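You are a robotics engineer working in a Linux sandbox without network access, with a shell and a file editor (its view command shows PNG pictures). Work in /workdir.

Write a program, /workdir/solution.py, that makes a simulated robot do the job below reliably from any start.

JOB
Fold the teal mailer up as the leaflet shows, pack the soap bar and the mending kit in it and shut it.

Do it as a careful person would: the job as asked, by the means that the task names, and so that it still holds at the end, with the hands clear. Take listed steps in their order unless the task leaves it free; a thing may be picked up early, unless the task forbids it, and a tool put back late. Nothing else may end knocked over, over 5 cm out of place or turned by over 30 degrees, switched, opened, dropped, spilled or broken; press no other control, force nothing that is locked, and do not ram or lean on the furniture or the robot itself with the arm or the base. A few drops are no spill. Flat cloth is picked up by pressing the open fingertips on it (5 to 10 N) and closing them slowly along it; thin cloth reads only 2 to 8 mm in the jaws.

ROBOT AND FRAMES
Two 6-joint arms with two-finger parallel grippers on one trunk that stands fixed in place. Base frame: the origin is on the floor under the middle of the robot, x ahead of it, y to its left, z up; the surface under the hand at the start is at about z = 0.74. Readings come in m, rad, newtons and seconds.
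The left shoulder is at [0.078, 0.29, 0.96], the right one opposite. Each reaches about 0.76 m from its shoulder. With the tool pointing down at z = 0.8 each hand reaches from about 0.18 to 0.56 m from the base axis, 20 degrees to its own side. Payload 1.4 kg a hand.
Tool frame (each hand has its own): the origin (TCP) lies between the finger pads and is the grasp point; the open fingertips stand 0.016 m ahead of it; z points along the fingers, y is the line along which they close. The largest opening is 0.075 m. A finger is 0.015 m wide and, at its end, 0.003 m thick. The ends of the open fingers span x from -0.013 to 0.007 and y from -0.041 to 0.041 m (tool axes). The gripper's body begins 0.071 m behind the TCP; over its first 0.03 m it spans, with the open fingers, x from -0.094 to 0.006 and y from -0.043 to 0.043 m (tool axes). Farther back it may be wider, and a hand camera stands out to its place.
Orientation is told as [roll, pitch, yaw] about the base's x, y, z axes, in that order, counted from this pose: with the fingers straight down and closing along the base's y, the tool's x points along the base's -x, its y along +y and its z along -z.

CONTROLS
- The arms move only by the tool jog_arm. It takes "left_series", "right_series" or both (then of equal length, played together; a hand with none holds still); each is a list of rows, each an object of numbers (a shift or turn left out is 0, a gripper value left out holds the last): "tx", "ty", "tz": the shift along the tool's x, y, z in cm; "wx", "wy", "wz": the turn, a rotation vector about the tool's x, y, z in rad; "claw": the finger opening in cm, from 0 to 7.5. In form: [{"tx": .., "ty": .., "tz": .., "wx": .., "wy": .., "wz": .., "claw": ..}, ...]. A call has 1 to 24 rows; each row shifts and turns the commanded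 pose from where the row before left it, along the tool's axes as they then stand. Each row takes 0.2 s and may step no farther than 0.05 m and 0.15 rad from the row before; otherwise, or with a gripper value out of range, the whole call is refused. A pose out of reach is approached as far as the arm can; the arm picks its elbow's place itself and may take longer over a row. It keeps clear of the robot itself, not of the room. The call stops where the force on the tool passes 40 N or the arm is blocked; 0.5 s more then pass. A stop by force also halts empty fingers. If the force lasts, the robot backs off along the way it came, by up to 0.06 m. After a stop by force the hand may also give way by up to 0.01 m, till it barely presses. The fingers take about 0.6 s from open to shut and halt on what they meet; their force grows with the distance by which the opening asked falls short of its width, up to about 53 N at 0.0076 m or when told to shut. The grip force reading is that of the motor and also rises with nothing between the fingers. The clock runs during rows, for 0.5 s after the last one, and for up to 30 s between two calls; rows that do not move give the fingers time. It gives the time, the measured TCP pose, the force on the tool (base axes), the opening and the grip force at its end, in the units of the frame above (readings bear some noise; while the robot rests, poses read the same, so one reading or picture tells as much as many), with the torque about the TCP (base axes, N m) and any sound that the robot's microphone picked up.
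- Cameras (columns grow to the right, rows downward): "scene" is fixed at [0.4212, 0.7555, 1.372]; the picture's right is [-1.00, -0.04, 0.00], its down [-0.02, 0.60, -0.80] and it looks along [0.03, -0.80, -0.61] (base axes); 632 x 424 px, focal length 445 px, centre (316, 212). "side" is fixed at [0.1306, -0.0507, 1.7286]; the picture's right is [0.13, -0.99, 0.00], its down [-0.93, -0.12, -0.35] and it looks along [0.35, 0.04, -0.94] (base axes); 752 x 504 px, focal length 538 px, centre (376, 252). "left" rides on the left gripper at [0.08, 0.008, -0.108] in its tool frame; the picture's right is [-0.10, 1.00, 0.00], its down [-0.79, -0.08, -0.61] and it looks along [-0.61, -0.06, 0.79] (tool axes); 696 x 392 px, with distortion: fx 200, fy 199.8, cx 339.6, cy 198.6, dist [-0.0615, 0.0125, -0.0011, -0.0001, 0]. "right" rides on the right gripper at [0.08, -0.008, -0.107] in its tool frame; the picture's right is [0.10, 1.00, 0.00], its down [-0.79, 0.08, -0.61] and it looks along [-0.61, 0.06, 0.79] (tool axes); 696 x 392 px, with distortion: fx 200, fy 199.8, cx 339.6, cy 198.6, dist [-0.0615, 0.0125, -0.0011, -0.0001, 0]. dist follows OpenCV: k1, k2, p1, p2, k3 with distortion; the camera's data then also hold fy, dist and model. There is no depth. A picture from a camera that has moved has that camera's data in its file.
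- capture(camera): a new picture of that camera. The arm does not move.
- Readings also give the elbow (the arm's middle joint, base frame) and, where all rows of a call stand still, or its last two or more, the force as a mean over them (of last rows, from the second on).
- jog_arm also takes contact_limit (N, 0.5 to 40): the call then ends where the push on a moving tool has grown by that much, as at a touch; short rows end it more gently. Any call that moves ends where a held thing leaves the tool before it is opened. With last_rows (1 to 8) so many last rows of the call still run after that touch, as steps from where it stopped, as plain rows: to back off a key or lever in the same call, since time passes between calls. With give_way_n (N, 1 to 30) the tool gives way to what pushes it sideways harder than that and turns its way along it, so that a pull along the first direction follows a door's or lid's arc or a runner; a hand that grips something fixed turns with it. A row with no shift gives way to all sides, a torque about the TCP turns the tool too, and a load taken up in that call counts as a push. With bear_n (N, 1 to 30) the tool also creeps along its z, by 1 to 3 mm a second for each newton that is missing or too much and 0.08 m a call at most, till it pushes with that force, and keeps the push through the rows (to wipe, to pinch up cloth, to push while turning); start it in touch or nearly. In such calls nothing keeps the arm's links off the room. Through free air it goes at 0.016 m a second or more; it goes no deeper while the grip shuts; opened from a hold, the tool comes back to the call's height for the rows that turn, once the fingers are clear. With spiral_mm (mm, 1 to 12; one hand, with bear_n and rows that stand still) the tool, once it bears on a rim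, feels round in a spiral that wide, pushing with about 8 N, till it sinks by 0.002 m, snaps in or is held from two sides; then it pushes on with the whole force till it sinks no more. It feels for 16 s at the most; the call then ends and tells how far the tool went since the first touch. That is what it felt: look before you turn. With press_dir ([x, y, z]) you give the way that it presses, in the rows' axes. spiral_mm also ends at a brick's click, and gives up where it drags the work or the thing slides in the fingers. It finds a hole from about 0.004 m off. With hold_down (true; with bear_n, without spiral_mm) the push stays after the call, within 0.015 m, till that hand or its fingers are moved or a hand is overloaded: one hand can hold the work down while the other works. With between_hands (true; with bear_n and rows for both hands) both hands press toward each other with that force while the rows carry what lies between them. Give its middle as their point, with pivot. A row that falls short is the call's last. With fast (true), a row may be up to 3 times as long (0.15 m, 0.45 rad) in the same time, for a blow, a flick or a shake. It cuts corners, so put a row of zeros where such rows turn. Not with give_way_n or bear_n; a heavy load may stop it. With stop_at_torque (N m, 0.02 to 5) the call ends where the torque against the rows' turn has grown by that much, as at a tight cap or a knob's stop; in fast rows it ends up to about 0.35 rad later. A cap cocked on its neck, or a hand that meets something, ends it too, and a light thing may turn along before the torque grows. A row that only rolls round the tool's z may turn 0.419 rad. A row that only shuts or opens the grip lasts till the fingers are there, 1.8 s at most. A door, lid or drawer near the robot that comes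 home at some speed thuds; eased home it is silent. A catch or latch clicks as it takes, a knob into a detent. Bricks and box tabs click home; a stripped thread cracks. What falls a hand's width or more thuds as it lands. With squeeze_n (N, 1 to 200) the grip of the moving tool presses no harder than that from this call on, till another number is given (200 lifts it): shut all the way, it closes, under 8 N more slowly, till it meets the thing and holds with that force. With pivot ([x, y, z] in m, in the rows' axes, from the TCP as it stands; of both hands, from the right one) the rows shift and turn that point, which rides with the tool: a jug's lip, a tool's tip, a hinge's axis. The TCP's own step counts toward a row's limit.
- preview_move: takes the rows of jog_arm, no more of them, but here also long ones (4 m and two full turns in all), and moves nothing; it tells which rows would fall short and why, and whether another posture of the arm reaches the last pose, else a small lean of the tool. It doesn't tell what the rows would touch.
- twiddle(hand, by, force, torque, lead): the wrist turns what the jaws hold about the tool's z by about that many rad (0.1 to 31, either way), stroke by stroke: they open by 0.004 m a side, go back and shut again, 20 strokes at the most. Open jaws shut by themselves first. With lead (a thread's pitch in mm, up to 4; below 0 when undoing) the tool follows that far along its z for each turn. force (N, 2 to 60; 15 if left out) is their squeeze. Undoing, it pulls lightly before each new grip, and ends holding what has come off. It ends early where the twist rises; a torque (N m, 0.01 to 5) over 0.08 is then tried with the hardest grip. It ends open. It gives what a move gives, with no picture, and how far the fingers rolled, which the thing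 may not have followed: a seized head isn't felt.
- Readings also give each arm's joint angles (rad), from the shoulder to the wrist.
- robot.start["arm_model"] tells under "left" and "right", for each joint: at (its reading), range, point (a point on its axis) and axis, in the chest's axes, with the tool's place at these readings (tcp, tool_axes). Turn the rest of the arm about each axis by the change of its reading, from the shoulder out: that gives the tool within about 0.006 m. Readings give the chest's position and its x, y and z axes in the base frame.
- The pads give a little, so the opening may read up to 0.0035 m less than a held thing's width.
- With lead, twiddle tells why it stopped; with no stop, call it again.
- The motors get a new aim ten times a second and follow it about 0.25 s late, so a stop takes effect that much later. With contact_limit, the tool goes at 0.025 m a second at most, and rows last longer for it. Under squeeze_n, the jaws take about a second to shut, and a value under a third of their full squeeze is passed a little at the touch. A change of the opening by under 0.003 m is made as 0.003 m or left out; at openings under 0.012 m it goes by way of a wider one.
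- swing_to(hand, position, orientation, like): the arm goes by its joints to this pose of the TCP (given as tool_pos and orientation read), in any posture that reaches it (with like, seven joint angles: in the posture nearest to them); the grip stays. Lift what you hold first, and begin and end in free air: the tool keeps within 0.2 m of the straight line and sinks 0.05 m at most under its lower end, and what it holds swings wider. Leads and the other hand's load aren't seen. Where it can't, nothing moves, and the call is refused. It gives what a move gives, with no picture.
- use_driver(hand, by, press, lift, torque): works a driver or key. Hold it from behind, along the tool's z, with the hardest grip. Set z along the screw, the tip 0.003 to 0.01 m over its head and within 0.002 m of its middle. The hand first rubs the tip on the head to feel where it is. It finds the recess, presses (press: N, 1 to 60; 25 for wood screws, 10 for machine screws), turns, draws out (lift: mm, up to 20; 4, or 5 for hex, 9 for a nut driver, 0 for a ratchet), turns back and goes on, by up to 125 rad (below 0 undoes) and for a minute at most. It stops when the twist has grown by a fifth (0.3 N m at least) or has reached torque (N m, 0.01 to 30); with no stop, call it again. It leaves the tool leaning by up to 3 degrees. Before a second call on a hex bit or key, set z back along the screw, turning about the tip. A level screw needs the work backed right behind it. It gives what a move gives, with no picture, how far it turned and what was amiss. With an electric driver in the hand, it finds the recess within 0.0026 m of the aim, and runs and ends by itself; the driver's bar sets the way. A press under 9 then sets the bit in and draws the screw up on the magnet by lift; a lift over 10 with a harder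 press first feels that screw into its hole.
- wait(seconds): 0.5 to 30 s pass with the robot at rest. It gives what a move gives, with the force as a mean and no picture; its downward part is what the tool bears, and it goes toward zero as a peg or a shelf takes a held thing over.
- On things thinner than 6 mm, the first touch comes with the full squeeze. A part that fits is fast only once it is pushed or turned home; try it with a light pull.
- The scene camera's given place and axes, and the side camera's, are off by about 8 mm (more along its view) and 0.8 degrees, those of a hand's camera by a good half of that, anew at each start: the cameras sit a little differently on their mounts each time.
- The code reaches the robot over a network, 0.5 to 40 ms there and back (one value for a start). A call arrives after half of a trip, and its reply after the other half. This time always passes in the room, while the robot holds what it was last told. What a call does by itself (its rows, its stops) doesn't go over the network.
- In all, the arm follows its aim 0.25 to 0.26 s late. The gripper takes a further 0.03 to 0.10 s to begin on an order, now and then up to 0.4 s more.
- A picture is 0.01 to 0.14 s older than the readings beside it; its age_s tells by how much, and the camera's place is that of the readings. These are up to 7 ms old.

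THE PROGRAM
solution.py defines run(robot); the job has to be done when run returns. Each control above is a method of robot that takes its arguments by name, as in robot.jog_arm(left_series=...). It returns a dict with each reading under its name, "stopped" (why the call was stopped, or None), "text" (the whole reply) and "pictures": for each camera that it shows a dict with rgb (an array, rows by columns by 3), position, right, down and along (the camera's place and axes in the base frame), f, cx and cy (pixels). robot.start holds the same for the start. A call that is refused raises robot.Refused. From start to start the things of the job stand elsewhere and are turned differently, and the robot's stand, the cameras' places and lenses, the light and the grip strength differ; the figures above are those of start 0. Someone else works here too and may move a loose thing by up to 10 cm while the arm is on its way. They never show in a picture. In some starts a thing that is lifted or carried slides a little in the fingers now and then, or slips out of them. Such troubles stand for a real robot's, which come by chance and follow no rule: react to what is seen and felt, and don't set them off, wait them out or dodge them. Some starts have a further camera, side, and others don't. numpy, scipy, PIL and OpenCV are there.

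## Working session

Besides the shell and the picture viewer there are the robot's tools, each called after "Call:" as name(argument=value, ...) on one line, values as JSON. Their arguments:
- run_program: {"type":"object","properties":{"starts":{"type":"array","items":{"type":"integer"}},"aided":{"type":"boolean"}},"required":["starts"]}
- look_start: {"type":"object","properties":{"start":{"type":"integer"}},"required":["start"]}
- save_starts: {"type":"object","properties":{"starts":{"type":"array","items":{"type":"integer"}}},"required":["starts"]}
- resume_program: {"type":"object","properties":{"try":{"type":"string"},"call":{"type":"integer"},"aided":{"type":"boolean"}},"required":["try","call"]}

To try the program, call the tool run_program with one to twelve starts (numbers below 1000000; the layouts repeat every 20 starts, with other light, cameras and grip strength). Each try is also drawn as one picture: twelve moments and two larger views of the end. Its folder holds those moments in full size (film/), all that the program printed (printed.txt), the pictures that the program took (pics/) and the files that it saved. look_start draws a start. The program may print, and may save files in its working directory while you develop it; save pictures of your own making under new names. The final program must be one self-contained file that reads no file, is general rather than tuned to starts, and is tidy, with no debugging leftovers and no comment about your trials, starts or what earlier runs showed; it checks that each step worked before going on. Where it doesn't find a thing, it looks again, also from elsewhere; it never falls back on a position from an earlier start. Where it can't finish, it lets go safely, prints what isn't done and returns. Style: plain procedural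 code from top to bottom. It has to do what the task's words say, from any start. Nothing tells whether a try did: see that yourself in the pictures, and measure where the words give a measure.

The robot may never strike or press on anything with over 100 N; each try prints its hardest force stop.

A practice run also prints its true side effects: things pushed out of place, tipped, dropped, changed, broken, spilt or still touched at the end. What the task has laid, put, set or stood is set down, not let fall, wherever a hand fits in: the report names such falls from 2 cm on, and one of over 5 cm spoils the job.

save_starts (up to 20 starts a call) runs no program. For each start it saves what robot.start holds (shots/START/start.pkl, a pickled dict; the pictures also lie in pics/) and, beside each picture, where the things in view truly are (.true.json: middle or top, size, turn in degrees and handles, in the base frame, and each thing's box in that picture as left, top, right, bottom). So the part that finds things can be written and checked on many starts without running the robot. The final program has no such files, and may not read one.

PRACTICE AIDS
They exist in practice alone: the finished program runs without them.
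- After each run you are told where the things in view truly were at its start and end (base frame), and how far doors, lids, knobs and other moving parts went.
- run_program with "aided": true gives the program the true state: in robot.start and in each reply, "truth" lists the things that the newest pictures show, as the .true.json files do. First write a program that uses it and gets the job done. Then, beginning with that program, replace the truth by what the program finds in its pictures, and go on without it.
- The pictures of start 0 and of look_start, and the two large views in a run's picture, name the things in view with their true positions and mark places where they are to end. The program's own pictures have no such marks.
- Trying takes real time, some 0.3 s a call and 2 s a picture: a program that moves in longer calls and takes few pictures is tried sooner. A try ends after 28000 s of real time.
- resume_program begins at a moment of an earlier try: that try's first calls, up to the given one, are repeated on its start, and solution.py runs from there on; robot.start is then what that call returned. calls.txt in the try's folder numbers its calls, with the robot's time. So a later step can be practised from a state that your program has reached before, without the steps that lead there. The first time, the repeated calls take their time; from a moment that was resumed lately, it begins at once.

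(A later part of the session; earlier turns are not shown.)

```bash
cd /workdir/dev; cat p/d_steps.py
```

```text
# ---------------------------------------------------------------- holding and sliding the mailer

WALL_X, LID_X = 435, 400  # how far ahead of the robot the mailer stands for its walls, and for its lid


def down(force):
    return vec(0, 0, -force)


def sideways(s, lean=25):
    """Jaws closing along u and the camera outward: the hand fits between front and back wall."""
    return leaning(s, lean, 90, -90)


def bear_down(s, point, axes, force, claw=0, tip=TIP):
    """Come down on a place from above and go on pressing it."""
    touch = pose(point, axes, claw, tip=tip)
    move({s: [shifted(touch, 0, 0, max(90 - point[2], 30)), shifted(touch, 0, 0, 11)]})
    move({s: [touch, pose(point, axes, claw, down(force), tip)]}, speed=40, turn=0.3)


def lift_off(s, height=90):
    move({s: [shifted(aim(s), 0, 0, 0), shifted(aim(s), 0, 0, height)]}, speed=80)


def beside(s):
    """Where a hand turns its body inward before it reaches into the box."""
    return pose((-25, s * 150, 125), sideways(s))


def hold_floor(s, u=5, v=40, lean=27):
    move({s: beside(s)})
    bear_down(s, (u, s * v, CARD), sideways(s, lean), 21)


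def release_floor(s):
    lift_off(s)
    move({s: beside(s)})


def curl(s):
    return fold(("top", s)) + fold(("inner", s))


def side_done(s):
    """An outer wall stays upright only while its inner wall is locked."""
    return fold(("outer", s)) > 84 and curl(s) > 140


def half_rolled(s):
    return not side_done(s) and (fold(("outer", s)) > 12 or curl(s) > 55)


def drag_contact(s, turn):
    """Where and how a hand bears on the mailer to slide it: point, axes, opening and tip."""
    if side_done(s):
        return vec(0, s * 83, 67), sideways(s, 20), 50, (-3, 0, 16)
    if half_rolled(s):
        return vec(0, s * 35, CARD), sideways(s, 25), 0, TIP
    if max(fold("back"), fold("front")) > 20:
        return vec(0, s * 118, CARD), sideways(s, 30), 0, TIP
    frame = rz(-S.belief[2] - turn / 2)
    wish = frame @ vec(0, s * 80, 0) + vec(400 - S.belief[0], -S.belief[1], 0) @ rz(S.belief[2]) * 0.4
    choices = np.clip(wish, (-35, -135, CARD), (35, 135, CARD)), np.clip(wish, (-90, -65, CARD), (190, 65, CARD))
    return min(choices, key=lambda p: np.linalg.norm(p - wish)), frame @ upright(s, 20, 10), 0, TIP


def drag(x, force=4.5):
    """Slide the mailer toward its place square before the robot, with both hands bearing on it."""
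    turn = np.clip(-S.belief[2], -50, 50)
    contacts = {s: drag_contact(s, turn) for s in SIDES}

    def along(s, share, height=0, push=0, pull=0):
        point, axes, claw, tip = contacts[s]
        way = from_base(vec(x, 0, TABLE_Z))
        here, there = (rz(turn * t) @ point + way * t for t in (share, share + 0.01))
        return pose(here + (0, 0, height), rz(turn * share) @ axes, claw, down(push) + pull * unit(there - here), tip)

    move({s: [along(s, 0, 125 - contacts[s][0][2]), along(s, 0, 30)] for s in SIDES})
    glance(*SIDES)
    move({s: [along(s, 0), along(s, 0, push=force)] for s in SIDES}, speed=40, turn=0.3)
    move({s: [along(s, t, 0, force, 0.55 * force) for t in np.linspace(0, 1, 6)] for s in SIDES}, speed=60, turn=0.3)
    ends = {s: along(s, 1, 0, force, 0.55 * force) for s in SIDES}
    behind = {s: (ends[s].place + ends[s].axes @ TIP - fingertips(s)) * (1, 1, 0) for s in SIDES}
    move({s: ends[s]._replace(place=ends[s].place + np.clip(behind[s], -15, 15)) for s in SIDES}, speed=40)
    move({s: [along(s, 1, push=2), along(s, 1), along(s, 1, 125 - contacts[s][0][2])] for s in SIDES}, speed=80)
    S.belief[:3] = x, 0, S.belief[2] + turn


def in_place(x, drags):
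    """Whether the mailer stands near enough to its place, after so many drags in a row."""
    leeway = 45 if any(map(half_rolled, SIDES)) else 22 if drags == 0 else 10 + 3 * drags
    return S.belief[0] > 358 and (abs(S.belief[:3] - (x, 0, 0)) < (leeway, leeway, leeway / 2.6)).all()


# ---------------------------------------------------------------- the front and back walls

def curl_flaps():
    """Bend the ends of both side flaps up a little, so that a finger gets under them."""
    def outer_finger(s, v, z, inward=0, downward=0):
        return pose((0, s * v, z), upright(s, 8, 5), 75, (0, -s * inward, -downward), (5, s * 37.5, 16))

    def arc(s, angle, force, radius=67):
        return outer_finger(s, 151.4 + radius * cosd(angle), radius * sind(angle), force * cosd(angle), force * sind(angle))

    move({s: [outer_finger(s, 229, 60), outer_finger(s, 229, 25)] for s in SIDES}, rest=1)
    glance(*SIDES)
    move({s: [outer_finger(s, 229, 0), outer_finger(s, 229, 0, 0, 4), outer_finger(s, 218, 0, 6, 3),
              outer_finger(s, 218, 0, 5, 2)] for s in SIDES}, speed=40, turn=0.3)
    move({s: [outer_finger(s, 217, 12, 5)] + [arc(s, a, 6) for a in (25, 40, 55, 66, 55, 40)]
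          + [arc(s, 28, 3), arc(s, 22, 0, 80), outer_finger(s, 232, 70)] for s in SIDES}, speed=60)
    expect({name: angle for s in SIDES for name, angle in ((("top", s), 14), (("inner", s), 4))})


def under_flap(s):
    """The height halfway between the table and the curled end of a side flap."""
    return np.clip(panel_corners(S.folds)[INDEX["inner", s]][2, 2] / 2 - 1, 5, 10)


def flap_grip():
    return pose((0, -196, 27), upright(RIGHT, 52, 8))


def lower_finger(v, z, claw):
    return pose((0, -v, z), upright(RIGHT, 52, 8), claw, tip=(0, -claw / 2, 16))


def pinch_flap():
    """Take the end of the right side flap by its faces."""
    move({RIGHT: [lower_finger(245, 70, 26), lower_finger(238, 25, 26)]}, rest=1)
    glance(RIGHT)
    z = under_flap(RIGHT)
    move({RIGHT: [lower_finger(230, z, 26), lower_finger(210, z, 26), lower_finger(200, 18, 26), flap_grip()]},
         speed=40, turn=0.3, rest=3)
    if opening(RIGHT) < 1:
        raise Trouble("the side flap is not in the fingers")


def tip_blank(u, angles, turn=0.35):
    """Tilt the blank, held by its flap, about the line across it at u."""
    move({RIGHT: [turned(flap_grip(), vec(u, 0, 0), ry(-angle)) for angle in angles]}, turn=turn)


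def release_flap():
    """Sink the lower finger clear of the flap before drawing it out, or it drags the blank along."""
    move({RIGHT: aim(RIGHT)._replace(opening=16)}, rest=2)
    move({RIGHT: [lower_finger(206, 15, 36), lower_finger(211, 10, 50)]}, speed=40)
    move({RIGHT: [lower_finger(228, 10, 50), lower_finger(258, 28, 50), pose((-10, -240, 95), upright(RIGHT, 45), 50)]})


def on_wall(end, angle, radius, v, axes, force=0, gap=4):
    """Shut fingers pushing the back (end +1) or front (-1) wall inward, where it stands at an angle."""
    up, inward = vec(end * cosd(angle), 0, sind(angle)), vec(-end * sind(angle), 0, cosd(angle))
    return pose(vec(end * 54, v, CARD / 2) + radius * up - gap * inward, axes, 0, force * inward)


def raise_back_wall():
    """Get the left fingers under the lid, then fold the back wall far over, as it springs halfway back."""
    grounded = fold("back") < 30
    move({LEFT: [pose((90, 250, 90), upright(LEFT, 30, 10)), pose((165, 175, 45), rz(8) @ upright(LEFT, 52, 8))]})
    if grounded:
        pinch_flap()
        tip_blank(-116, (8, 18))
    move({LEFT: [pose((170, v, z), rz(6) @ upright(LEFT, tilt, 2)) for v, z, tilt in
                 ((140, 25, 55), (100, 25, 62), (55, 25, 66), (55, 45, 66))]}, speed=80)
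    if grounded:
        tip_blank(-116, (10, 6))
        release_flap()
    axes = leaning(RIGHT, 40, 0, -90)
    move({RIGHT: pose((-25, -150, 110), leaning(RIGHT, 30, 30, -45))})
    bear_down(RIGHT, (-22, -15, CARD), axes, 20)
    expect({name: fold(name) for name in ("back", "lid", ("wing", LEFT))})
    glance(*SIDES, slack=12)
    u, v, _ = fingertips(LEFT)
    if v > 66:
        move({LEFT: [pose((u, v, 18), upright(LEFT, 62)), pose((170, 55, 18), upright(LEFT, 62))]}, speed=60)
    held = fingertips(RIGHT)
    hold = vec(-22, -15, CARD) + np.r_[held[:2] - (-22, -15), 0] * (np.linalg.norm(held[:2] - (-22, -15)) > 8)
    if hold[0] > -12 or hold[0] < -48:
        raise Trouble("the blank has slid")
    push = [on_wall(1, angle, radius, v, upright(LEFT, tilt, pitch), force, gap)
            for angle, radius, v, tilt, pitch, force, gap in (
                (35, 115, 55, 66, 2, 1, 8), (50, 112, 55, 66, 0, 1.2, 8), (65, 108, 55, 66, 0, 1.5, 8),
                (75, 100, 50, 65, 0, 1.7, 8), (85, 70, 45, 65, 0, 2.2, 8), (100, 55, 45, 62, 0, 3, 8),
                (115, 55, 45, 60, 0, 3.5, 6), (135, 50, 45, 52, 0, 6, 4), (145, 50, 45, 42, -3, 11, 4),
                (154, 50, 45, 33, -7, 16, 4), (163, 50, 45, 26, -10, 21, 4), (168, 50, 45, 26, -10, 23, 4))]
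    ease = [on_wall(1, a, 50, 45, upright(LEFT, np.interp(a, (120, 160), (58, 28)), np.interp(a, (135, 160), (0, -10))),
                    max(a - 90, 0) / 7) for a in range(160, 55, -10)]
    for path, speed in ((push, 50), (ease, 25)):
        move({LEFT: path, RIGHT: [pose(hold, axes, 0, (np.clip(-0.7 * p.wrench[0], 0, 3), 0, -20)) for p in path]},
             speed=speed, turn=0.35, rest=1)
    move({LEFT: [pose((100, 120, 50), upright(LEFT, 58)), pose((100, 190, 70), upright(LEFT, 50, 5)),
                 pose((20, 220, 120), upright(LEFT, 35, 8))]})
    lift_off(RIGHT, 70)
    move({RIGHT: pose((-35, -150, 120), leaning(RIGHT, 30, 30, -45))})
    expect({"back": 82, "lid": -21, ("back ear", LEFT): -34, ("back ear", RIGHT): -34, ("wing", LEFT): 15})


def start_front_wall():
    """Hold the front wall down and tilt the rest up about its crease, so that its edge stays off the table."""
    move({LEFT: pose((-70, 110, 100), leaning(LEFT, 22, 30, -60))})
    bear_down(LEFT, (-78, 35, CARD), leaning(LEFT, 25, 20, -90), 14)
    pinch_flap()
    tip_blank(-54, (12, 24, 36, 44, 52))
    tip_blank(-54, (40, 30, 22), turn=0.25)
    lift_off(LEFT, 50)
    tip_blank(-54, (12, 2))
    release_flap()
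    move({LEFT: pose((-70, 120, 110), leaning(LEFT, 22, 30, -60))})
    expect({"front": 21})


def raise_front_wall():
    def on_front(angle, force=0):
        return on_wall(-1, angle, 52, np.interp(angle, (100, 140), (35, 48)),
                       leaning(LEFT, np.interp(angle, (145, 160), (42, 36)), np.interp(angle, (100, 140), (25, 40)), -90), force, 4.5)

    hold_floor(RIGHT, 16, 48, 35)
    axes = leaning(LEFT, 38, 25, -90)
    move({LEFT: [pose((-90, 120, 110), leaning(LEFT, 30, 30, -60)), pose((-135, 40, 80), axes), pose((-138, 30, 35), axes)]}, rest=1)
    glance(LEFT)
    move({LEFT: [pose((-127, 27, 7), axes), on_front(15)]}, speed=80)
    move({LEFT: [on_front(angle, force) for angle, force in ((35, 1.9), (55, 2.5), (75, 3.2), (90, 3.7), (105, 4.2), (120, 4.7),
                                                             (132, 5), (145, 10), (154, 15), (163, 20), (168, 22))]},
         speed=60, turn=0.3, rest=1)
    move({LEFT: [on_front(a, max(a - 90, 0) / 7) for a in range(160, 55, -10)]}, speed=25)
    move({LEFT: [pose((-110, 60, 90), leaning(LEFT, 30, 25, -90)), pose((-80, 150, 120), leaning(LEFT, 25, 40, -45))]})
    release_floor(RIGHT)
    expect({"front": 87, ("front ear", LEFT): -40, ("front ear", RIGHT): -40})


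# ---------------------------------------------------------------- the ears and the sides

WALL = {1: "back", -1: "front"}


def moment(angle, length):
    """About what a crease of this length takes to bend, in N mm."""
    return 0.032 * length * min(angle, 0.35 * angle + 7.8)


def turn_ear(s, end):
    """Sweep one ear in, nearly flat against its wall, so that it springs back to square."""
    axes, height, radius = (leaning(s, 55, 40, 30), 13, 40) if end > 0 else (upright(s, 55, 5), 19, 36)
    wall = fold(WALL[end])
    up, inward, outward = vec(end * cosd(wall), 0, sind(wall)), vec(-end * sind(wall), 0, cosd(wall)), vec(0, s, 0)

    def on_ear(angle, effort=1.0):
        along, ahead = cosd(angle) * outward + sind(angle) * inward, cosd(angle) * inward - sind(angle) * outward
        return pose(vec(end * 54, s * 85, CARD / 2) + height * up + radius * along - 8 * ahead, axes, 0,
                    effort * moment(angle, 56) / radius * ahead)

    move({s: [pose((end * 112, s * 160, 75), axes), pose((end * 112, s * 118, height), axes)]})
    last = [on_ear(160, 1.5), on_ear(166, 1.8)] if end > 0 else []
    move({s: [on_ear(-30, 0)] + [on_ear(a) for a in (0, 25, 50, 75, 100, 120, 135, 150)] + last}, speed=60, turn=0.3, rest=1)
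    move({s: [on_ear(a, max(a - 80, 0) / 70) for a in range(150, 50, -15)]}, speed=30)
    move({s: shifted(on_ear(50, 0), 0, s * 45, 55)})
    expect({(WALL[end] + " ear", s): 87, WALL[end]: wall - 5})


def open_ears(s):
    return [end for end in (1, -1) if fold((WALL[end] + " ear", s)) < 78]


def turn_ears(s):
    hold_floor(-s)
    move({s: pose((-10, s * 200, 95), upright(s, 45, 5))}, rest=1)
    glance(s)
    for end in open_ears(s):
        turn_ear(s, end)
    release_floor(-s)


def straighten_wall(s, end):
    """Push a wall that leans outward back upright."""
    axes, height = (upright(s, 71, 5), 32) if end > 0 else (leaning(s, 50, 60, -60), 40)
    wall = fold(WALL[end])

    def outside(u, v, force=0):
        return pose((end * u, s * v, height), axes, 0, (-end * force, 0, 0))

    clear, push = max(90, 72 + height * cosd(wall) / max(sind(wall), 0.5)), 1 + 5 * (95 - wall) / height
    move({s: [shifted(outside(clear + 10, 170), 0, 0, 35), outside(clear + 5, 115), outside(clear, 67)]})
    move({s: [outside(70, 67, 1), outside(58, 67, min(push, 7))]}, speed=40, rest=1)
    move({s: [outside(70, 67), outside(90, 67)]}, speed=30)
    move({s: [outside(95, 115), shifted(outside(80, 175), 0, 0, 40)]})
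    S.folds[INDEX[WALL[end]]] = min(wall + 18, 88)


def on_flap(s, outer, curled, tilt, claw, radius, inward, downward, pitch=22):
    """The inner fingertip on the side flap. With no claw given, the other one is beside the outer wall."""
    v, z = vec(88, CARD / 2) + sum(length * vec(cosd(angle), sind(angle)) for length, angle in (
        (63.4, outer), (6.6, outer + curled / 2), (radius, outer + curled), (CARD / 2, outer + curled - 90)))
    claw = min((90.5 - v) / cosd(tilt), 75) if claw is None else claw
    return pose((-8, s * v, z), upright(s, tilt, pitch), claw, (0, -s * inward, -downward), (0, -s * claw / 2, 16))


def on_outer_wall(s, angle, radius, tilt, claw, inward=0, downward=0, gap=2, u=-6):
    """The outer fingertip on the outer wall."""
    point = vec(u, s * (88 + radius * cosd(angle) + gap * sind(angle)), CARD / 2 + radius * sind(angle) - gap * cosd(angle))
    force = inward * vec(0, -s * sind(angle), cosd(angle)) + down(downward)
    return pose(point, upright(s, tilt, 22), claw, force, (0, s * claw / 2, 16))


def raise_side(s):
    """Stand an outer wall up and bend its flap down inside, from however they lie."""
    outer, curled = fold(("outer", s)), curl(s)
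    if curled > 55:
        outer = max(outer, 22)
        move({s: [shifted(on_outer_wall(s, outer, 48, 52, 75), 0, s * 45, 30), on_outer_wall(s, outer, 48, 52, 75, gap=9)]}, speed=80)
        move({s: [on_outer_wall(s, a, 48, 52, 75, max(a - outer, 0) / 15) for a in np.linspace(outer, 90, 5)]}, speed=50)
        move({s: [on_outer_wall(s, 90, 44, 28, 68, 3), on_outer_wall(s, 90, 34, 14, 56, 2, 2),
                  on_flap(s, 90, 120, 10, None, 50, 2, 5), on_flap(s, 90, 140, 8, None, 52, 2, 6)]}, speed=40, turn=0.4)
        return
    lifting = [(15, 25, 55, 0, 51, 0, -1, 8), (40, 25, 55, 0, 50, 1, -1, 10), (65, 30, 55, 40, 49, 1.5, 0, 14), (90, 40, 55, 65, 48, 2, 0, 18)]
    if outer > 12:
        lifting = [(outer - 15, curled, 55, 0, 48, 0, 0, 10)] + [(o, max(c, curled), *rest) for o, c, *rest in lifting if o > outer]
        move({s: [shifted(on_flap(s, *lifting[0]), 0, s * 35, 25)]}, speed=80)
    else:
        move({s: [pose((-8, s * v, under_flap(s) + 1), upright(s, 55, 8)) for v in (232, 208)]}, speed=40, turn=0.3)
    move({s: [on_flap(s, *step) for step in lifting]}, speed=50, turn=0.4)
    move({s: [on_flap(s, *step) for step in ((92, 65, 50, None, 48, 2, 1), (92, 90, 38, None, 49, 2.5, 2),
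                                             (90, 115, 27, None, 50, 3, 3), (90, 140, 16, None, 52, 3, 4))]}, speed=50, turn=0.4)


def roll_side(s):
    """Raise an outer wall, roll its inner wall down over the ears and pinch the two till the tabs click."""
    def astride(claw, downward=2, tilt=2):
        return on_outer_wall(s, 90, 9, tilt, claw, 0, downward, u=-2)

    hold_floor(-s)
    move({s: pose((-10, s * 210, 95), upright(s, 50, 8))}, rest=1)
    if min(fold("back"), fold("front")) < 84:
        glance(s)
        for end in [end for end in WALL if fold(WALL[end]) < 84]:
            straighten_wall(s, end)
    move({s: [pose((-8, s * 230, 85), upright(s, 55, 8)), pose((-8, s * 238, 85 if half_rolled(s) else 30), upright(s, 55, 8))]}, rest=1)
    glance(s)
    clicks = S.clicks
    raise_side(s)
    expect({("outer", s): 90, ("top", s): 81, ("inner", s): 98})
    move({s: [on_flap(s, 90, 157, 8, None, 53, 1.5, 4), astride(22, 3, 4), astride(17), astride(12)]}, speed=20, turn=0.3, rest=2)
    if S.clicks < clicks + 2:
        move({s: astride(9)._replace(opening=0)}, rest=3)
        move({s: [astride(13), astride(13, 6)]}, rest=2)
    move({s: [astride(16, 0), astride(30, 0)]}, rest=2)
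    move({s: shifted(aim(s), 0, 0, 90)})
    if S.clicks < clicks + 2:
        press_wall_top(s, clicks + 2)
    if S.clicks >= clicks + 2:
        S.locked.add(s)
    move({s: pose((-25, s * 160, 125), aim(s).axes, 50)})
    release_floor(-s)


def press_wall_top(s, clicks):
    """Press on a standing side, harder each time, till so many clicks have been heard."""
    top = pose((0, s * 84, 67), sideways(s, 25), 50, tip=(-3, 0, 16))
    move({s: [shifted(top, -10, s * 25, 45), shifted(top, 0, 0, 12)]})
    for force in (6, 11, 17):
        if S.clicks < clicks:
            move({s: [top, top._replace(wrench=np.r_[down(force), 0, 0, 0])]}, speed=40, rest=1)
    lift_off(s, 45)


def seat_tabs(s):
    press_wall_top(s, S.clicks + 2)
    S.locked.add(s)
    expect({("outer", s): 90})


# ---------------------------------------------------------------- the soap and the kit

HAND_HULL = vec((102, -22, -103), (102, 22, -103), (102, -22, -135), (102, 22, -135),
                (-94, -43, -71), (-94, 43, -71), (-94, -43, -101), (-94, 43, -101))
PITCH = 22  # pitched so far toward the robot, the hand stays clear of the open lid


def find_item(name):
    """An item's x, y and yaw in the base frame, roughly."""
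    def best(views, *others):
        return min([spot_item(view, name) for view in views] + list(others), key=lambda found: found[0])

    error, place = best(S.views)
    if error > 0.07:
        error, place = best([take(camera) for camera in S.fixed_cameras], (error, place))
    for x, y in ((330, 300), (430, 380), (400, 200)):
        if error < 0.15:
            break
        move({s: square_to_robot(x, s * y, 190, upright(s, 5, 10)) for s in SIDES}, rest=1)
        error, place = best([take(s) for s in SIDES])
        move({s: ready(s) for s in SIDES})
    if error > 0.15:
        raise Trouble(f"the {name} is not to be seen")
    S.items[name] = place
    return place


def over_item(s, grip, height, claw=75):
    """The hand over an item's middle, its jaws across the item. A grip is x, y, yaw and pitch."""
    return square_to_robot(*grip[:2], height, rz(grip[2]) @ upright(s, 0, grip[3]), claw)


def choose_grip(s, place):
    """The way to face an item that keeps the hand off the robot and strains the arm least."""
    def strain(grip):
        low = over_item(s, grip, 5)
        hull = to_base(HAND_HULL @ low.axes.T + low.place)
        joints, miss = joints_for(s, *over_item(s, grip, 60)[:2], S.arms[s].aim)
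        return 20 * ((hull[:, 0] < 170) & (hull[:, 2] < 890)).any() + miss + abs(joints[5]) + (PITCH - grip[3]) / 10

    return min((vec(*place[:2], (place[2] + turn + 180) % 360 - 180, pitch) for turn in (0, 180) for pitch in (PITCH, 0, -15)), key=strain)


def holding(s, name):
    return abs(opening(s) - ITEMS[name][1]) < 5


def carry(s, name, path, speed=120, rest=0):
    move({s: path}, speed=speed, rest=rest)
    if not holding(s, name):
        raise Trouble(f"the {name} is not in the fingers")


def pick_up(name):
    """Hover over an item till a look confirms its place, then take it. Gives the hand and its grip."""
    place = find_item(name)
    s = LEFT if from_base(vec(*place[:2], 0))[1] > 0 else RIGHT
    for height in (110, 60, 60, 60, 60, 60):
        grip = choose_grip(s, place)
        move({s: over_item(s, grip, height)}, rest=1)
        error, place = spot_item(take(s), name)
        if error > 0.15:
            raise Trouble(f"the {name} is no longer where it was")
        settled = height < 100 and error < 0.06 and np.linalg.norm(place[:2] - grip[:2]) < 8
        grip[:3] = *place[:2], grip[2] + (place[2] - grip[2] + 90) % 180 - 90
        if settled:
            break
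    else:
        raise Trouble(f"the {name} does not lie as it can be taken")
    move({s: [over_item(s, grip, 35), over_item(s, grip, 5)]}, speed=60)
    S.held = s, name, grip
    move({s: over_item(s, grip, 5, 0)}, rest=3, squeeze_n=30)
    carry(s, name, over_item(s, grip, 20, 0), 60)
    return s, grip


def put_down(s, name, goal):
    move({s: [goal, goal._replace(wrench=np.r_[down(2), 0, 0, 0])]}, speed=40)
    move({s: goal._replace(opening=ITEMS[name][1] + 8)}, rest=2, squeeze_n=200)
    S.held = None
    move({s: shifted(aim(s), 0, 0, 30)}, speed=80)


def parking(place):
    """Where an item lies out of the way: x, y and yaw."""
    return vec(np.clip(place[0], 390, 480), np.sign(place[1]) * np.clip(abs(place[1]), 345, 400), 0)


def park(s, name, grip, height=20):
    spot = np.r_[parking(vec(grip[0], s * abs(grip[1]))), grip[3]]
    carry(s, name, [over_item(s, grip + t * (spot - grip), height, 0) for t in (0.33, 0.67, 1)] + [over_item(s, spot, 20, 0)], 100)
    put_down(s, name, over_item(s, spot, 5, 0))
    move({s: over_item(s, spot, 110)})
    S.items[name] = spot[:3]


def in_the_way(name):
    """Whether an item lies where the blank and the hands need room, and can be moved aside."""
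    if name not in S.items:
        return True
    place, (length, width, _) = S.items[name], ITEMS[name]
    blank = to_base(np.vstack([panel_points(S.folds), *panel_corners(S.folds)]))
    return (abs(place[1]) - abs(length * sind(place[2]) / 2) - abs(width * cosd(place[2]) / 2) < 285
            and np.linalg.norm(blank[:, :2] - parking(place)[:2], axis=1).min() > 60)


def make_room(name):
    find_item(name)
    if in_the_way(name):
        s, grip = pick_up(name)
        park(s, name, grip)


def pack(name):
    """Set an item down on its own half of the mailer's floor."""
    seen = [view.side for view in S.views if shows_in_box(view, name)]
    if seen:
        S.packed[name] = -next(iter(S.packed.values()), seen[0])
        return
    s, grip = pick_up(name)
    if grip[3] != PITCH:
        return park(s, name, grip)
    half = -s if s in S.packed.values() else s
    goal = pose((4, half * 32, CARD + 4), upright(s, 0, PITCH))
    stop = vec(S.belief[0] - 25, S.belief[1] + s * 200, S.belief[2], PITCH)
    carry(s, name, [over_item(s, grip + t * (stop - grip), 20, 0) for t in (0.33, 0.67, 1)])
    carry(s, name, [over_item(s, stop, 95, 0), shifted(goal, -29, 0, 88)], rest=1)
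    glance(-s)
    tips = fingertips(s)
    error, place = spot_item(take(s), name, tips[2] - 5)
    if error < 0.1:
        goal = shifted(goal, np.clip(tips[0] - from_base(vec(*place[:2], 0))[0], -25, 12), 0, 0)
    carry(s, name, [shifted(goal, 0, 0, 78), shifted(goal, 0, 0, 30)], 80)
    if fingertips(s)[2] > 50:
        raise Trouble(f"the {name} does not go into the box")
    put_down(s, name, goal)
    move({s: shifted(aim(s), -20, 0, 70)}, rest=1)
    if shows_in_box(take(s), name):
        S.packed[name] = half
    move({s: shifted(aim(s), -10, s * 120, 30)})


# ---------------------------------------------------------------- the lid

LID_HINGE = vec(54, 0, 64.5)


def lid_axes(angle):
    """The directions along a panel that leans forward by an angle, and out of its inner face."""
    return vec(-sind(angle), 0, cosd(angle)), vec(-cosd(angle), 0, -sind(angle))


def lid_lean():
    return fold("back") + fold("lid") - 90


def hold_item(s):
    axes = leaning(s, 25, 45, -90)
    move({s: pose((-30, s * 130, 125), axes)})
    bear_down(s, (-12, s * 30, 22), axes, 18)


def release_item(s):
    lift_off(s, 80)
    move({s: pose((-30, s * 140, 130), leaning(s, 25, 45, -70))})


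def fold_wing(s):
    """Sweep a wing in and pinch it flat on the lid, so that it springs back to square."""
    def on_wing(angle, lid, claw=0, effort=1.3, radius=42, gap=3, hand=None):
        (up, inward), outward = lid_axes(lid), vec(0, s, 0)
        along, ahead = cosd(angle) * outward + sind(angle) * inward, cosd(angle) * inward - sind(angle) * outward
        return pose(LID_HINGE + 57 * up + 77 * outward + radius * along - gap * ahead,
                    ry(-(lid if hand is None else hand)) @ sideways(s, 70), claw,
                    effort * moment(max(angle, 0), 95) / radius * ahead, (0, -s * claw / 2, 16))

    hold_item(-s)
    glance(s)
    behind = on_wing(-20, min(lid_lean(), -10), effort=0, hand=-5)
    move({s: [shifted(behind, -60, s * 70, 10), shifted(behind, 0, s * 45, 0), behind]})
    move({s: [on_wing(angle, lid, claw, 1.6 if angle < 100 else 1.2) for angle, lid, claw in (
        (10, -8, 0), (25, 2, 0), (45, 8, 20), (70, 7, 50), (90, 3, 60), (105, -3, 58), (120, -10, 50), (135, -14, 42))]},
        speed=50, turn=0.3)
    flat = on_wing(172, -14, 6, 0, 35, 0)
    move({s: flat._replace(opening=30)}, speed=30)
    move({s: flat._replace(opening=0)}, rest=3)
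    move({s: [on_wing(145, -14, 42, 0.4), on_wing(130, -14, 52, 0.4), on_wing(110, -14, 60, 0.2), on_wing(85, -14, 60, 0)]}, speed=30)
    move({s: [shifted(aim(s), 0, s * 70, 10), pose((-20, s * 185, 140), upright(s, 25, 15))]})
    release_item(-s)
    expect({("wing", s): 92, "lid": -8})


def fold_tuck():
    """Take the tuck flap by its side edge and twist it forward."""
    def on_tuck(lid, tuck, claw=0, force=0, back=0):
        axes = ry(-lid - tuck) @ sideways(RIGHT, 55)
        point = LID_HINGE + 105 * lid_axes(lid)[0] + 28 * lid_axes(lid + tuck)[0] + (0, -40, 0)
        return pose(point - back * axes[:, 2], axes, claw, (force, 0, 0))

    hold_item(LEFT)
    glance(RIGHT)
    lid, tuck = lid_lean(), fold("tuck")
    move({RIGHT: [shifted(on_tuck(lid, tuck, 50, back=75), -30, -40, 0), on_tuck(lid, tuck, 50, back=60), on_tuck(lid, tuck, 50)]})
    move({RIGHT: on_tuck(lid, tuck)}, rest=3)
    if opening(RIGHT) < 1:
        raise Trouble("the tuck flap is not in the fingers")
    move({RIGHT: [on_tuck(-8, a, force=1 + a / 40) for a in (20, 45, 70, 86) if a > tuck]}, turn=0.4, rest=2)
    move({RIGHT: [on_tuck(-5, 70, force=1), on_tuck(0, 45)]}, turn=0.4)
    move({RIGHT: on_tuck(0, 45, 30)}, rest=2)
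    move({RIGHT: [on_tuck(0, 45, 30, back=70), pose((-20, -170, 200), leaning(RIGHT, 35, 60, -45), 30)]})
    release_item(LEFT)
    expect({"tuck": 38, "lid": 0})


def shut_lid():
    """With one finger on the lid and one on the tuck flap, steer the flap in behind the front wall."""
    def at_corner(lid, tuck, pitch=25, effort=1):
        (up, inward), (along, under) = lid_axes(lid), lid_axes(lid + tuck)
        point = LID_HINGE + 105 * up + 38 * along - 2.5 * under
        claw = np.clip((LID_HINGE - 2.5 * inward - point) @ inward / (vec(cosd(pitch), 0, sind(pitch)) @ inward), 40, 48)
        on_tuck = 4.5 * min(max(tuck - 30, 0), 0.35 * tuck + 7.8) / 38
        on_lid = max(0, 7 * min(lid, 0.35 * lid + 7.8) - on_tuck * (38 + 105 * cosd(tuck))) / 72
        return pose(point + (0, -18, 0), ry(-pitch) @ sideways(RIGHT, 20), claw,
                    effort * (on_tuck * under * (1 if lid > 40 else 0.4) + on_lid * inward), (0, claw / 2, 16))

    def on_lid(lid, force, radius=72, claw=75):
        up, inward = lid_axes(lid)
        return pose(LID_HINGE + radius * up - 2.5 * inward + (0, -18, 0), ry(-25) @ sideways(RIGHT, 20), claw,
                    force * inward, (0, -claw / 2, 16))

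    move({LEFT: pose((-20, 140, 130), leaning(LEFT, 30, 90, 45), 50)})
    bear_down(LEFT, (-8, 84, 69), leaning(LEFT, 35, 90, 90), 15, 50, (6, 0, 16))
    glance(RIGHT)
    behind = at_corner(min(lid_lean() - 8, -10), 30, 12, 0)
    move({RIGHT: [shifted(behind, -110, -130, 20), shifted(behind, -60, 0, 50), shifted(behind, 0, 0, 40), behind]})
    move({RIGHT: [at_corner(*step) for step in ((0, 33, 12), (10, 36, 15), (20, 38, 20), (35, 42), (45, 48), (50, 55))]}, speed=50)
    move({RIGHT: [at_corner(*step) for step in ((52, 63), (52, 70), (53, 85), (54, 100), (54, 110), (54, 117))]}, speed=30, rest=1)
    move({RIGHT: [at_corner(60, 113), at_corner(65, 106)]}, speed=30, rest=1)
    move({RIGHT: [on_lid(67, 3, 68, 60), on_lid(70, 3.5, 70), on_lid(76, 4), on_lid(82, 4), on_lid(90, 5)]}, speed=30, rest=2)
    move({RIGHT: [on_lid(90, 0), shifted(on_lid(90, 0), 0, 0, 50)]}, speed=30)
    move({RIGHT: shifted(aim(RIGHT), 0, -110, 15)})
    lift_off(LEFT, 55)
    move({LEFT: pose((-20, 150, 135), leaning(LEFT, 30, 90, 45), 50)})
    expect({"lid": 91, "tuck": 88})
```

```bash
cd /workdir/dev; cat p/e_job.py; cat wrap.py; cat ed.py mk.sh
```

```text
# ---------------------------------------------------------------- the job

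def back_off():
    """Set down what is carried, open the hands and draw them out along their fingers, then up and aside."""
    if S.held and holding(*S.held[:2]):
        s, name, grip = S.held
        here = vec(*to_base(fingertips(s))[:2], S.belief[2], grip[3])
        with suppress(Trouble):
            carry(s, name, over_item(s, here, 95, 0), 60)
            park(s, name, here, 95)
    S.held = None
    for s in SIDES:
        with suppress(Trouble):
            move({s: shifted(aim(s), 0, 0, 0)}, squeeze_n=200)
            if opening(s) > 1:
                move({s: aim(s)._replace(opening=min(opening(s) + 18, 75))}, rest=2)
    for s in sorted(SIDES, key=lambda s: -fingertips(s)[2]):
        with suppress(Trouble):
            if fingertips(s)[2] < 120:
                move({s: shifted(aim(s), *(-60 * aim(s).axes[:, 2]))}, speed=80)
        with suppress(Trouble):
            move({s: shifted(aim(s), 0, 0, max(125 - fingertips(s)[2], 0))})
            move({s: shifted(aim(s), 0, s * max(170 - s * fingertips(s)[1], 0), 0)})


def recover():
    """Get clear of the mailer and measure it anew, from higher up if need be."""
    for height in (135, 175, 215):
        back_off()
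        with suppress(Trouble):
            return survey(10, True, height) if S.flat_x else None
    raise Trouble("the mailer is not to be seen")


def ears_begun():
    return any(fold((wall + " ear", s)) > 45 for wall in WALL.values() for s in SIDES)


def front_begun():
    return fold("front") > 13


def wing_done(s):
    return fold(("wing", s)) > 84 or lid_lean() > 25


def list_steps():
    """What is to be done, in order: its name, how, how it is told to be done, and at which x the mailer stands."""
    steps = [("finding the blank", calibrate, lambda: S.flat_x, None)]
    for name in ITEMS:
        steps.append((f"making room by the {name}", partial(make_room, name), lambda name=name: len(S.locked) == 2 or not in_the_way(name), None))
    steps += [("curling the side flaps", curl_flaps, lambda: front_begun() or min(map(curl, SIDES)) > 9, S.flat_x),
              ("raising the back wall", raise_back_wall, lambda: front_begun() or fold("back") > 68, S.flat_x),
              ("starting the front wall", start_front_wall, front_begun, WALL_X),
              ("raising the front wall", raise_front_wall, lambda: ears_begun() or fold("front") > 72, WALL_X)]
    for s, side in HAND.items():
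        steps += [(f"turning the {side} ears in", partial(turn_ears, s), lambda s=s: not open_ears(s), WALL_X),
                  (f"rolling the {side} side", partial(roll_side, s), partial(side_done, s), WALL_X),
                  (f"seating the {side} tabs", partial(seat_tabs, s), lambda s=s: s in S.locked, None)]
    for name in ITEMS:
        steps.append((f"packing the {name}", partial(pack, name), lambda name=name: name in S.packed, LID_X))
    for s, side in HAND.items():
        steps.append((f"folding the {side} wing", partial(fold_wing, s), partial(wing_done, s), LID_X))
    return steps + [("folding the tuck flap", fold_tuck, lambda: fold("tuck") > 25 or lid_lean() > 25, LID_X),
                    ("shutting the lid", shut_lid, lambda: lid_lean() > 84, LID_X)]


def steps_left():
    return [(what, action, x) for what, action, done, x in list_steps() if not done()]


def attempt(what, action, slack=4):
    try:
        action()
        survey(slack)
    except Trouble as why:
        print(f"Trouble with {what}: {why}.")
        recover()


def run(robot):
    begin(robot)
    tries, drags = Counter(), 0
    try:
        while steps_left():
            what, action, x = steps_left()[0]
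            if tries[what] == 5 or drags == 9:
                raise Trouble(f"{what} does not succeed")
            if x and not in_place(x, drags):
                drags += 1
                attempt("sliding the mailer", partial(drag, x), 10)
            else:
                tries[what], drags = tries[what] + 1, 0
                attempt(what, action)
        print("The mailer is folded, packed and shut.")
    except Trouble as why:
        back_off()
        print(f"Stopped: {why}. Not done: {', '.join(what for what, _, _ in steps_left())}.")
"""development wrapper: logs estimates against the truth, saves views and states"""
import sys, os, pickle, time, inspect, copy, traceback, numpy as np, cv2
import main as M
from main import *
np.set_printoptions(suppress=True,precision=1,linewidth=220)
D=SimpleNamespace(n=0,truth={},seen=set(),k=0,snaps=set(),verbose=True,t0=time.time())
def log(*a):
    with open('log.txt','a') as f: print(*a,file=f)
SHORT={'front':'F','back':'B','lid':'lid','tuck':'tuck'}; TRUE={'front':'front wall','back':'back wall','lid':'lid','tuck':'tuck flap'}
for s,w in((1,'left'),(-1,'right')):
    for k,a,b in(('outer','o','outer wall'),('top','t','wall top'),('inner','i','inner wall'),('front ear','fe','front ear'),('back ear','be','back ear'),('wing','w','lid wing')):
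        SHORT[k,s]=w[0].upper()+a; TRUE[k,s]=w+' '+b
def where(n=1):
    f=sys._getframe(); out=[]
    while f and len(out)<n:
        c=f.f_code
        if c.co_filename.endswith('main.py') and c.co_name not in('move','play','call','<lambda>','take','<genexpr>','accept','fit_views'): out.append(f'{c.co_name}:{f.f_lineno}')
        f=f.f_back
    return '<'.join(out)
c=lambda v:','.join(str(int(round(x))) for x in v)
def true_folds(): return {k:D.truth[t]['now'] for k,t in TRUE.items() if t in D.seen and 'now' in D.truth[t]}
def true_pose():
    t=D.truth.get('teal mailer')
    if t and 'teal mailer' in D.seen: return c([*from_base(vec(*t['centre'])*1000),(t['yaw']+90-S.belief[2]+180)%360-180])+(f" t{t['tilt']}" if t['tilt'] else '')
    return ''
call0,move0,fit0,accept0,attempt0,spot0=M.call,M.move,M.fit_views,M.accept,M.attempt,M.spot_item
def call(control,**k):
    D.n+=1; r=call0(control,**k); D.seen=set()
    for t in r.get('truth') or []:
        n=t['name'].replace('teal mailer ',''); D.truth[n]=t; D.seen.add(n)
    extra=[l[:130] for l in r['text'].split('\n') if l.startswith(('heard','stopped')) or 'short' in l]
    if extra: log(f'#{D.n} !',where(),*extra)
    return r
def felt(s):
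    arm=S.arms[s]; q=read_joints(s); p,a,J=forward(s,q); J=(J[:3]+np.cross(J[3:].T,a@TIP).T)/1000; w=1/(FRICTION_LAG*STIFFNESS)
    return rz(-S.belief[2])@np.linalg.lstsq((J*w).T,(arm.sent-arm.lag-q)*STIFFNESS*w,rcond=None)[0]
def move(paths,**k):
    move0(paths,**k); o=f'#{D.n} {where()}'
    for s in paths:
        p=fingertips(s); a=aim(s); o+=f" {HAND[s][0].upper()}{c(p)} e{c(p-a.place-a.axes@TIP)} F{c(felt(s))}"+(f' o{opening(s):.1f}' if 0.3<opening(s)<74 else '')
    tf=true_folds(); ch={k:v for k,v in tf.items() if abs(v-D.last.get(k,0))>=2}; D.last.update(ch)
    log(o,'|',' '.join(f'{SHORT[k]}={v:.0f}' for k,v in ch.items()),'|',true_pose())
    if where().split(':')[0] in D.snaps: snap()
D.last={}
def snap(cam='scene'):
    p=M.call('capture',camera=cam)['pictures'][cam]; v=make_view(p); q=project(v,v.given,to_base(vec(30,0,50))); im=p['rgb']
    x=int(np.clip(q[0]-170,0,im.shape[1]-340)); y=int(np.clip(q[1]-130,0,im.shape[0]-240)); cv2.imwrite(f'snap_{D.n:03d}.png',im[y:y+240,x:x+340,::-1])
def state(): return copy.deepcopy({k:(v if k!='reply' else {a:b for a,b in v.items() if a!='pictures'}) for k,v in vars(S).items() if k not in('robot','views')})
def slim(v): return SimpleNamespace(side=v.side,rgb=v.rgb,f=v.f,centre=v.centre,given=v.given,joints=v.joints)
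def fit_views(views,start,slack,loose,*a,**k):
    t=time.time(); st=state(); f=fit0(views,start,slack,loose,*a,**k); D.k+=1; tf=true_folds(); old=S.belief; S.belief=f.belief; tp=true_pose(); S.belief=old
    pickle.dump(dict(views=[slim(v) for v in views],state=st,start=start,slack=slack,loose=set(loose),truth={k:D.truth[k] for k in D.seen},tf=tf,folds=f.folds,belief=f.belief,where=where(2)),open(f'look_{D.n:03d}_{D.k:02d}.pkl','wb'))
    show=[k for k in SHORT if k in loose or (k in tf and abs(tf[k]-f.folds[INDEX[k]])>4) or abs(f.folds[INDEX[k]]-S.folds[INDEX[k]])>5]
    log(f'#{D.n} LOOK {where(2)} {f.found.sum()}/{f.expected.sum()} at {c(f.belief[:3])} d{c(f.belief[:3]-start[:3])} err {tp} |',' '.join(f"{SHORT[k]}={f.folds[INDEX[k]]:.0f}"+(f'({tf[k]:.0f})' if k in tf else '') for k in show),f'{time.time()-t:.1f}s' if time.time()-t>2 else '')
    return f
def spot_item(view,name,*a,**k):
    e,p=spot0(view,name,*a,**k); t=D.truth.get(name); D.k+=1
    if view.side and 'survey' not in where(3): pickle.dump(dict(views=[slim(view)],state=state(),name=name,truth=t),open(f'item_{D.n:03d}_{D.k:02d}.pkl','wb'))
    if ('pick_up' in where() or 'pack' in where()) and p is not None: log(f'#{D.n} ITEM {name} {e:.3f} {c(p)}',('err '+c([p[0]-t['centre'][0]*1000,p[1]-t['centre'][1]*1000,(p[2]-t['yaw']+90)%180-90])) if t else '')
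    return e,p
def mark(what):
    log(f'== {what} call {D.n} t={S.reply["time"]:.0f} real={time.time()-D.t0:.0f} clicks={S.clicks}'); pickle.dump((state(),D.n,D.last,what),open(f'state_{D.n}.pkl','wb'))
review0=M.review
def review(f):
    t=time.time(); old=f.folds.copy(); review0(f); tf=true_folds()
    log(f'#{D.n} REVIEW {f.found.sum()}/{f.expected.sum()} |',' '.join(f"{SHORT[k]}={f.folds[INDEX[k]]:.0f}"+(f'({tf[k]:.0f})' if k in tf else '') for k in SHORT if abs(old[INDEX[k]]-f.folds[INDEX[k]])>4 or abs(tf.get(k,f.folds[INDEX[k]])-f.folds[INDEX[k]])>6),f'{time.time()-t:.1f}s')
M.review=review
def attempt(what,*a,**k):
    if D.stop and D.stop in what: raise SystemExit
    mark(what); return attempt0(what,*a,**k)
def pr(*a): log('PRINT',*a); print(*a)
M.call,M.move,M.fit_views,M.attempt,M.spot_item,M.print=call,move,fit_views,attempt,spot_item,pr
def dev(robot,resume=None,stop=None,snaps=(),patch=None):
    """resume: state file glob under runs/"""
    D.stop=stop; D.snaps=set(snaps); D.n=0; D.k=0; D.last={}; D.t0=time.time()
    try:
        if resume:
            import glob
            f=glob.glob('/workdir/runs/'+resume)[0]; d=pickle.load(open(f,'rb'))
            st,D.n,D.last=d[:3] if isinstance(d,tuple) else (d['state'],int(os.path.basename(f).split('_')[1]),{})
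            def begin(robot):
                vars(S).update(dict(items={},held=None,locked=set())); vars(S).update(st); S.robot=robot; S.views=[]
                if patch: patch()
            M.begin=begin
        M.run(robot); mark('end')
    except SystemExit: mark(stop)
    except Exception: log(traceback.format_exc()); raise
def exp(robot,resume,fn,snaps=()):
    """load a state and run fn instead of the job"""
    run0=M.run
    def r(robot):
        M.begin(robot)
        try: fn()
        except Trouble as w: log('TROUBLE',w)
    M.run=r
    try: dev(robot,resume,snaps=snaps)
    finally: M.run=run0
def pic(cam,tag=''):
    p=M.call('capture',camera=cam)['pictures'][cam]; cv2.imwrite(f'pic_{D.n:03d}{tag}.png',p['rgb'][:,:,::-1])
def sub(path, old, new, count=1):
    path=P.get(path,path); s=open(path).read(); assert s.count(old)>=1, old[:70]; open(path,'w').write(s.replace(old,new,count))
def between(path, a, b, new):
    path=P.get(path,path); s=open(path).read(); i=s.index(a); j=s.index(b,i) if b else len(s); open(path,'w').write(s[:i]+new+s[j:])
P={k:f'/workdir/dev/p/{v}.py' for k,v in dict(A='a_base',B='b_see',C='c_track',D='d_steps',E='e_job').items()}
#!/bin/bash
cat /workdir/dev/p/[a-z]_*.py > /workdir/dev/main.py
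```

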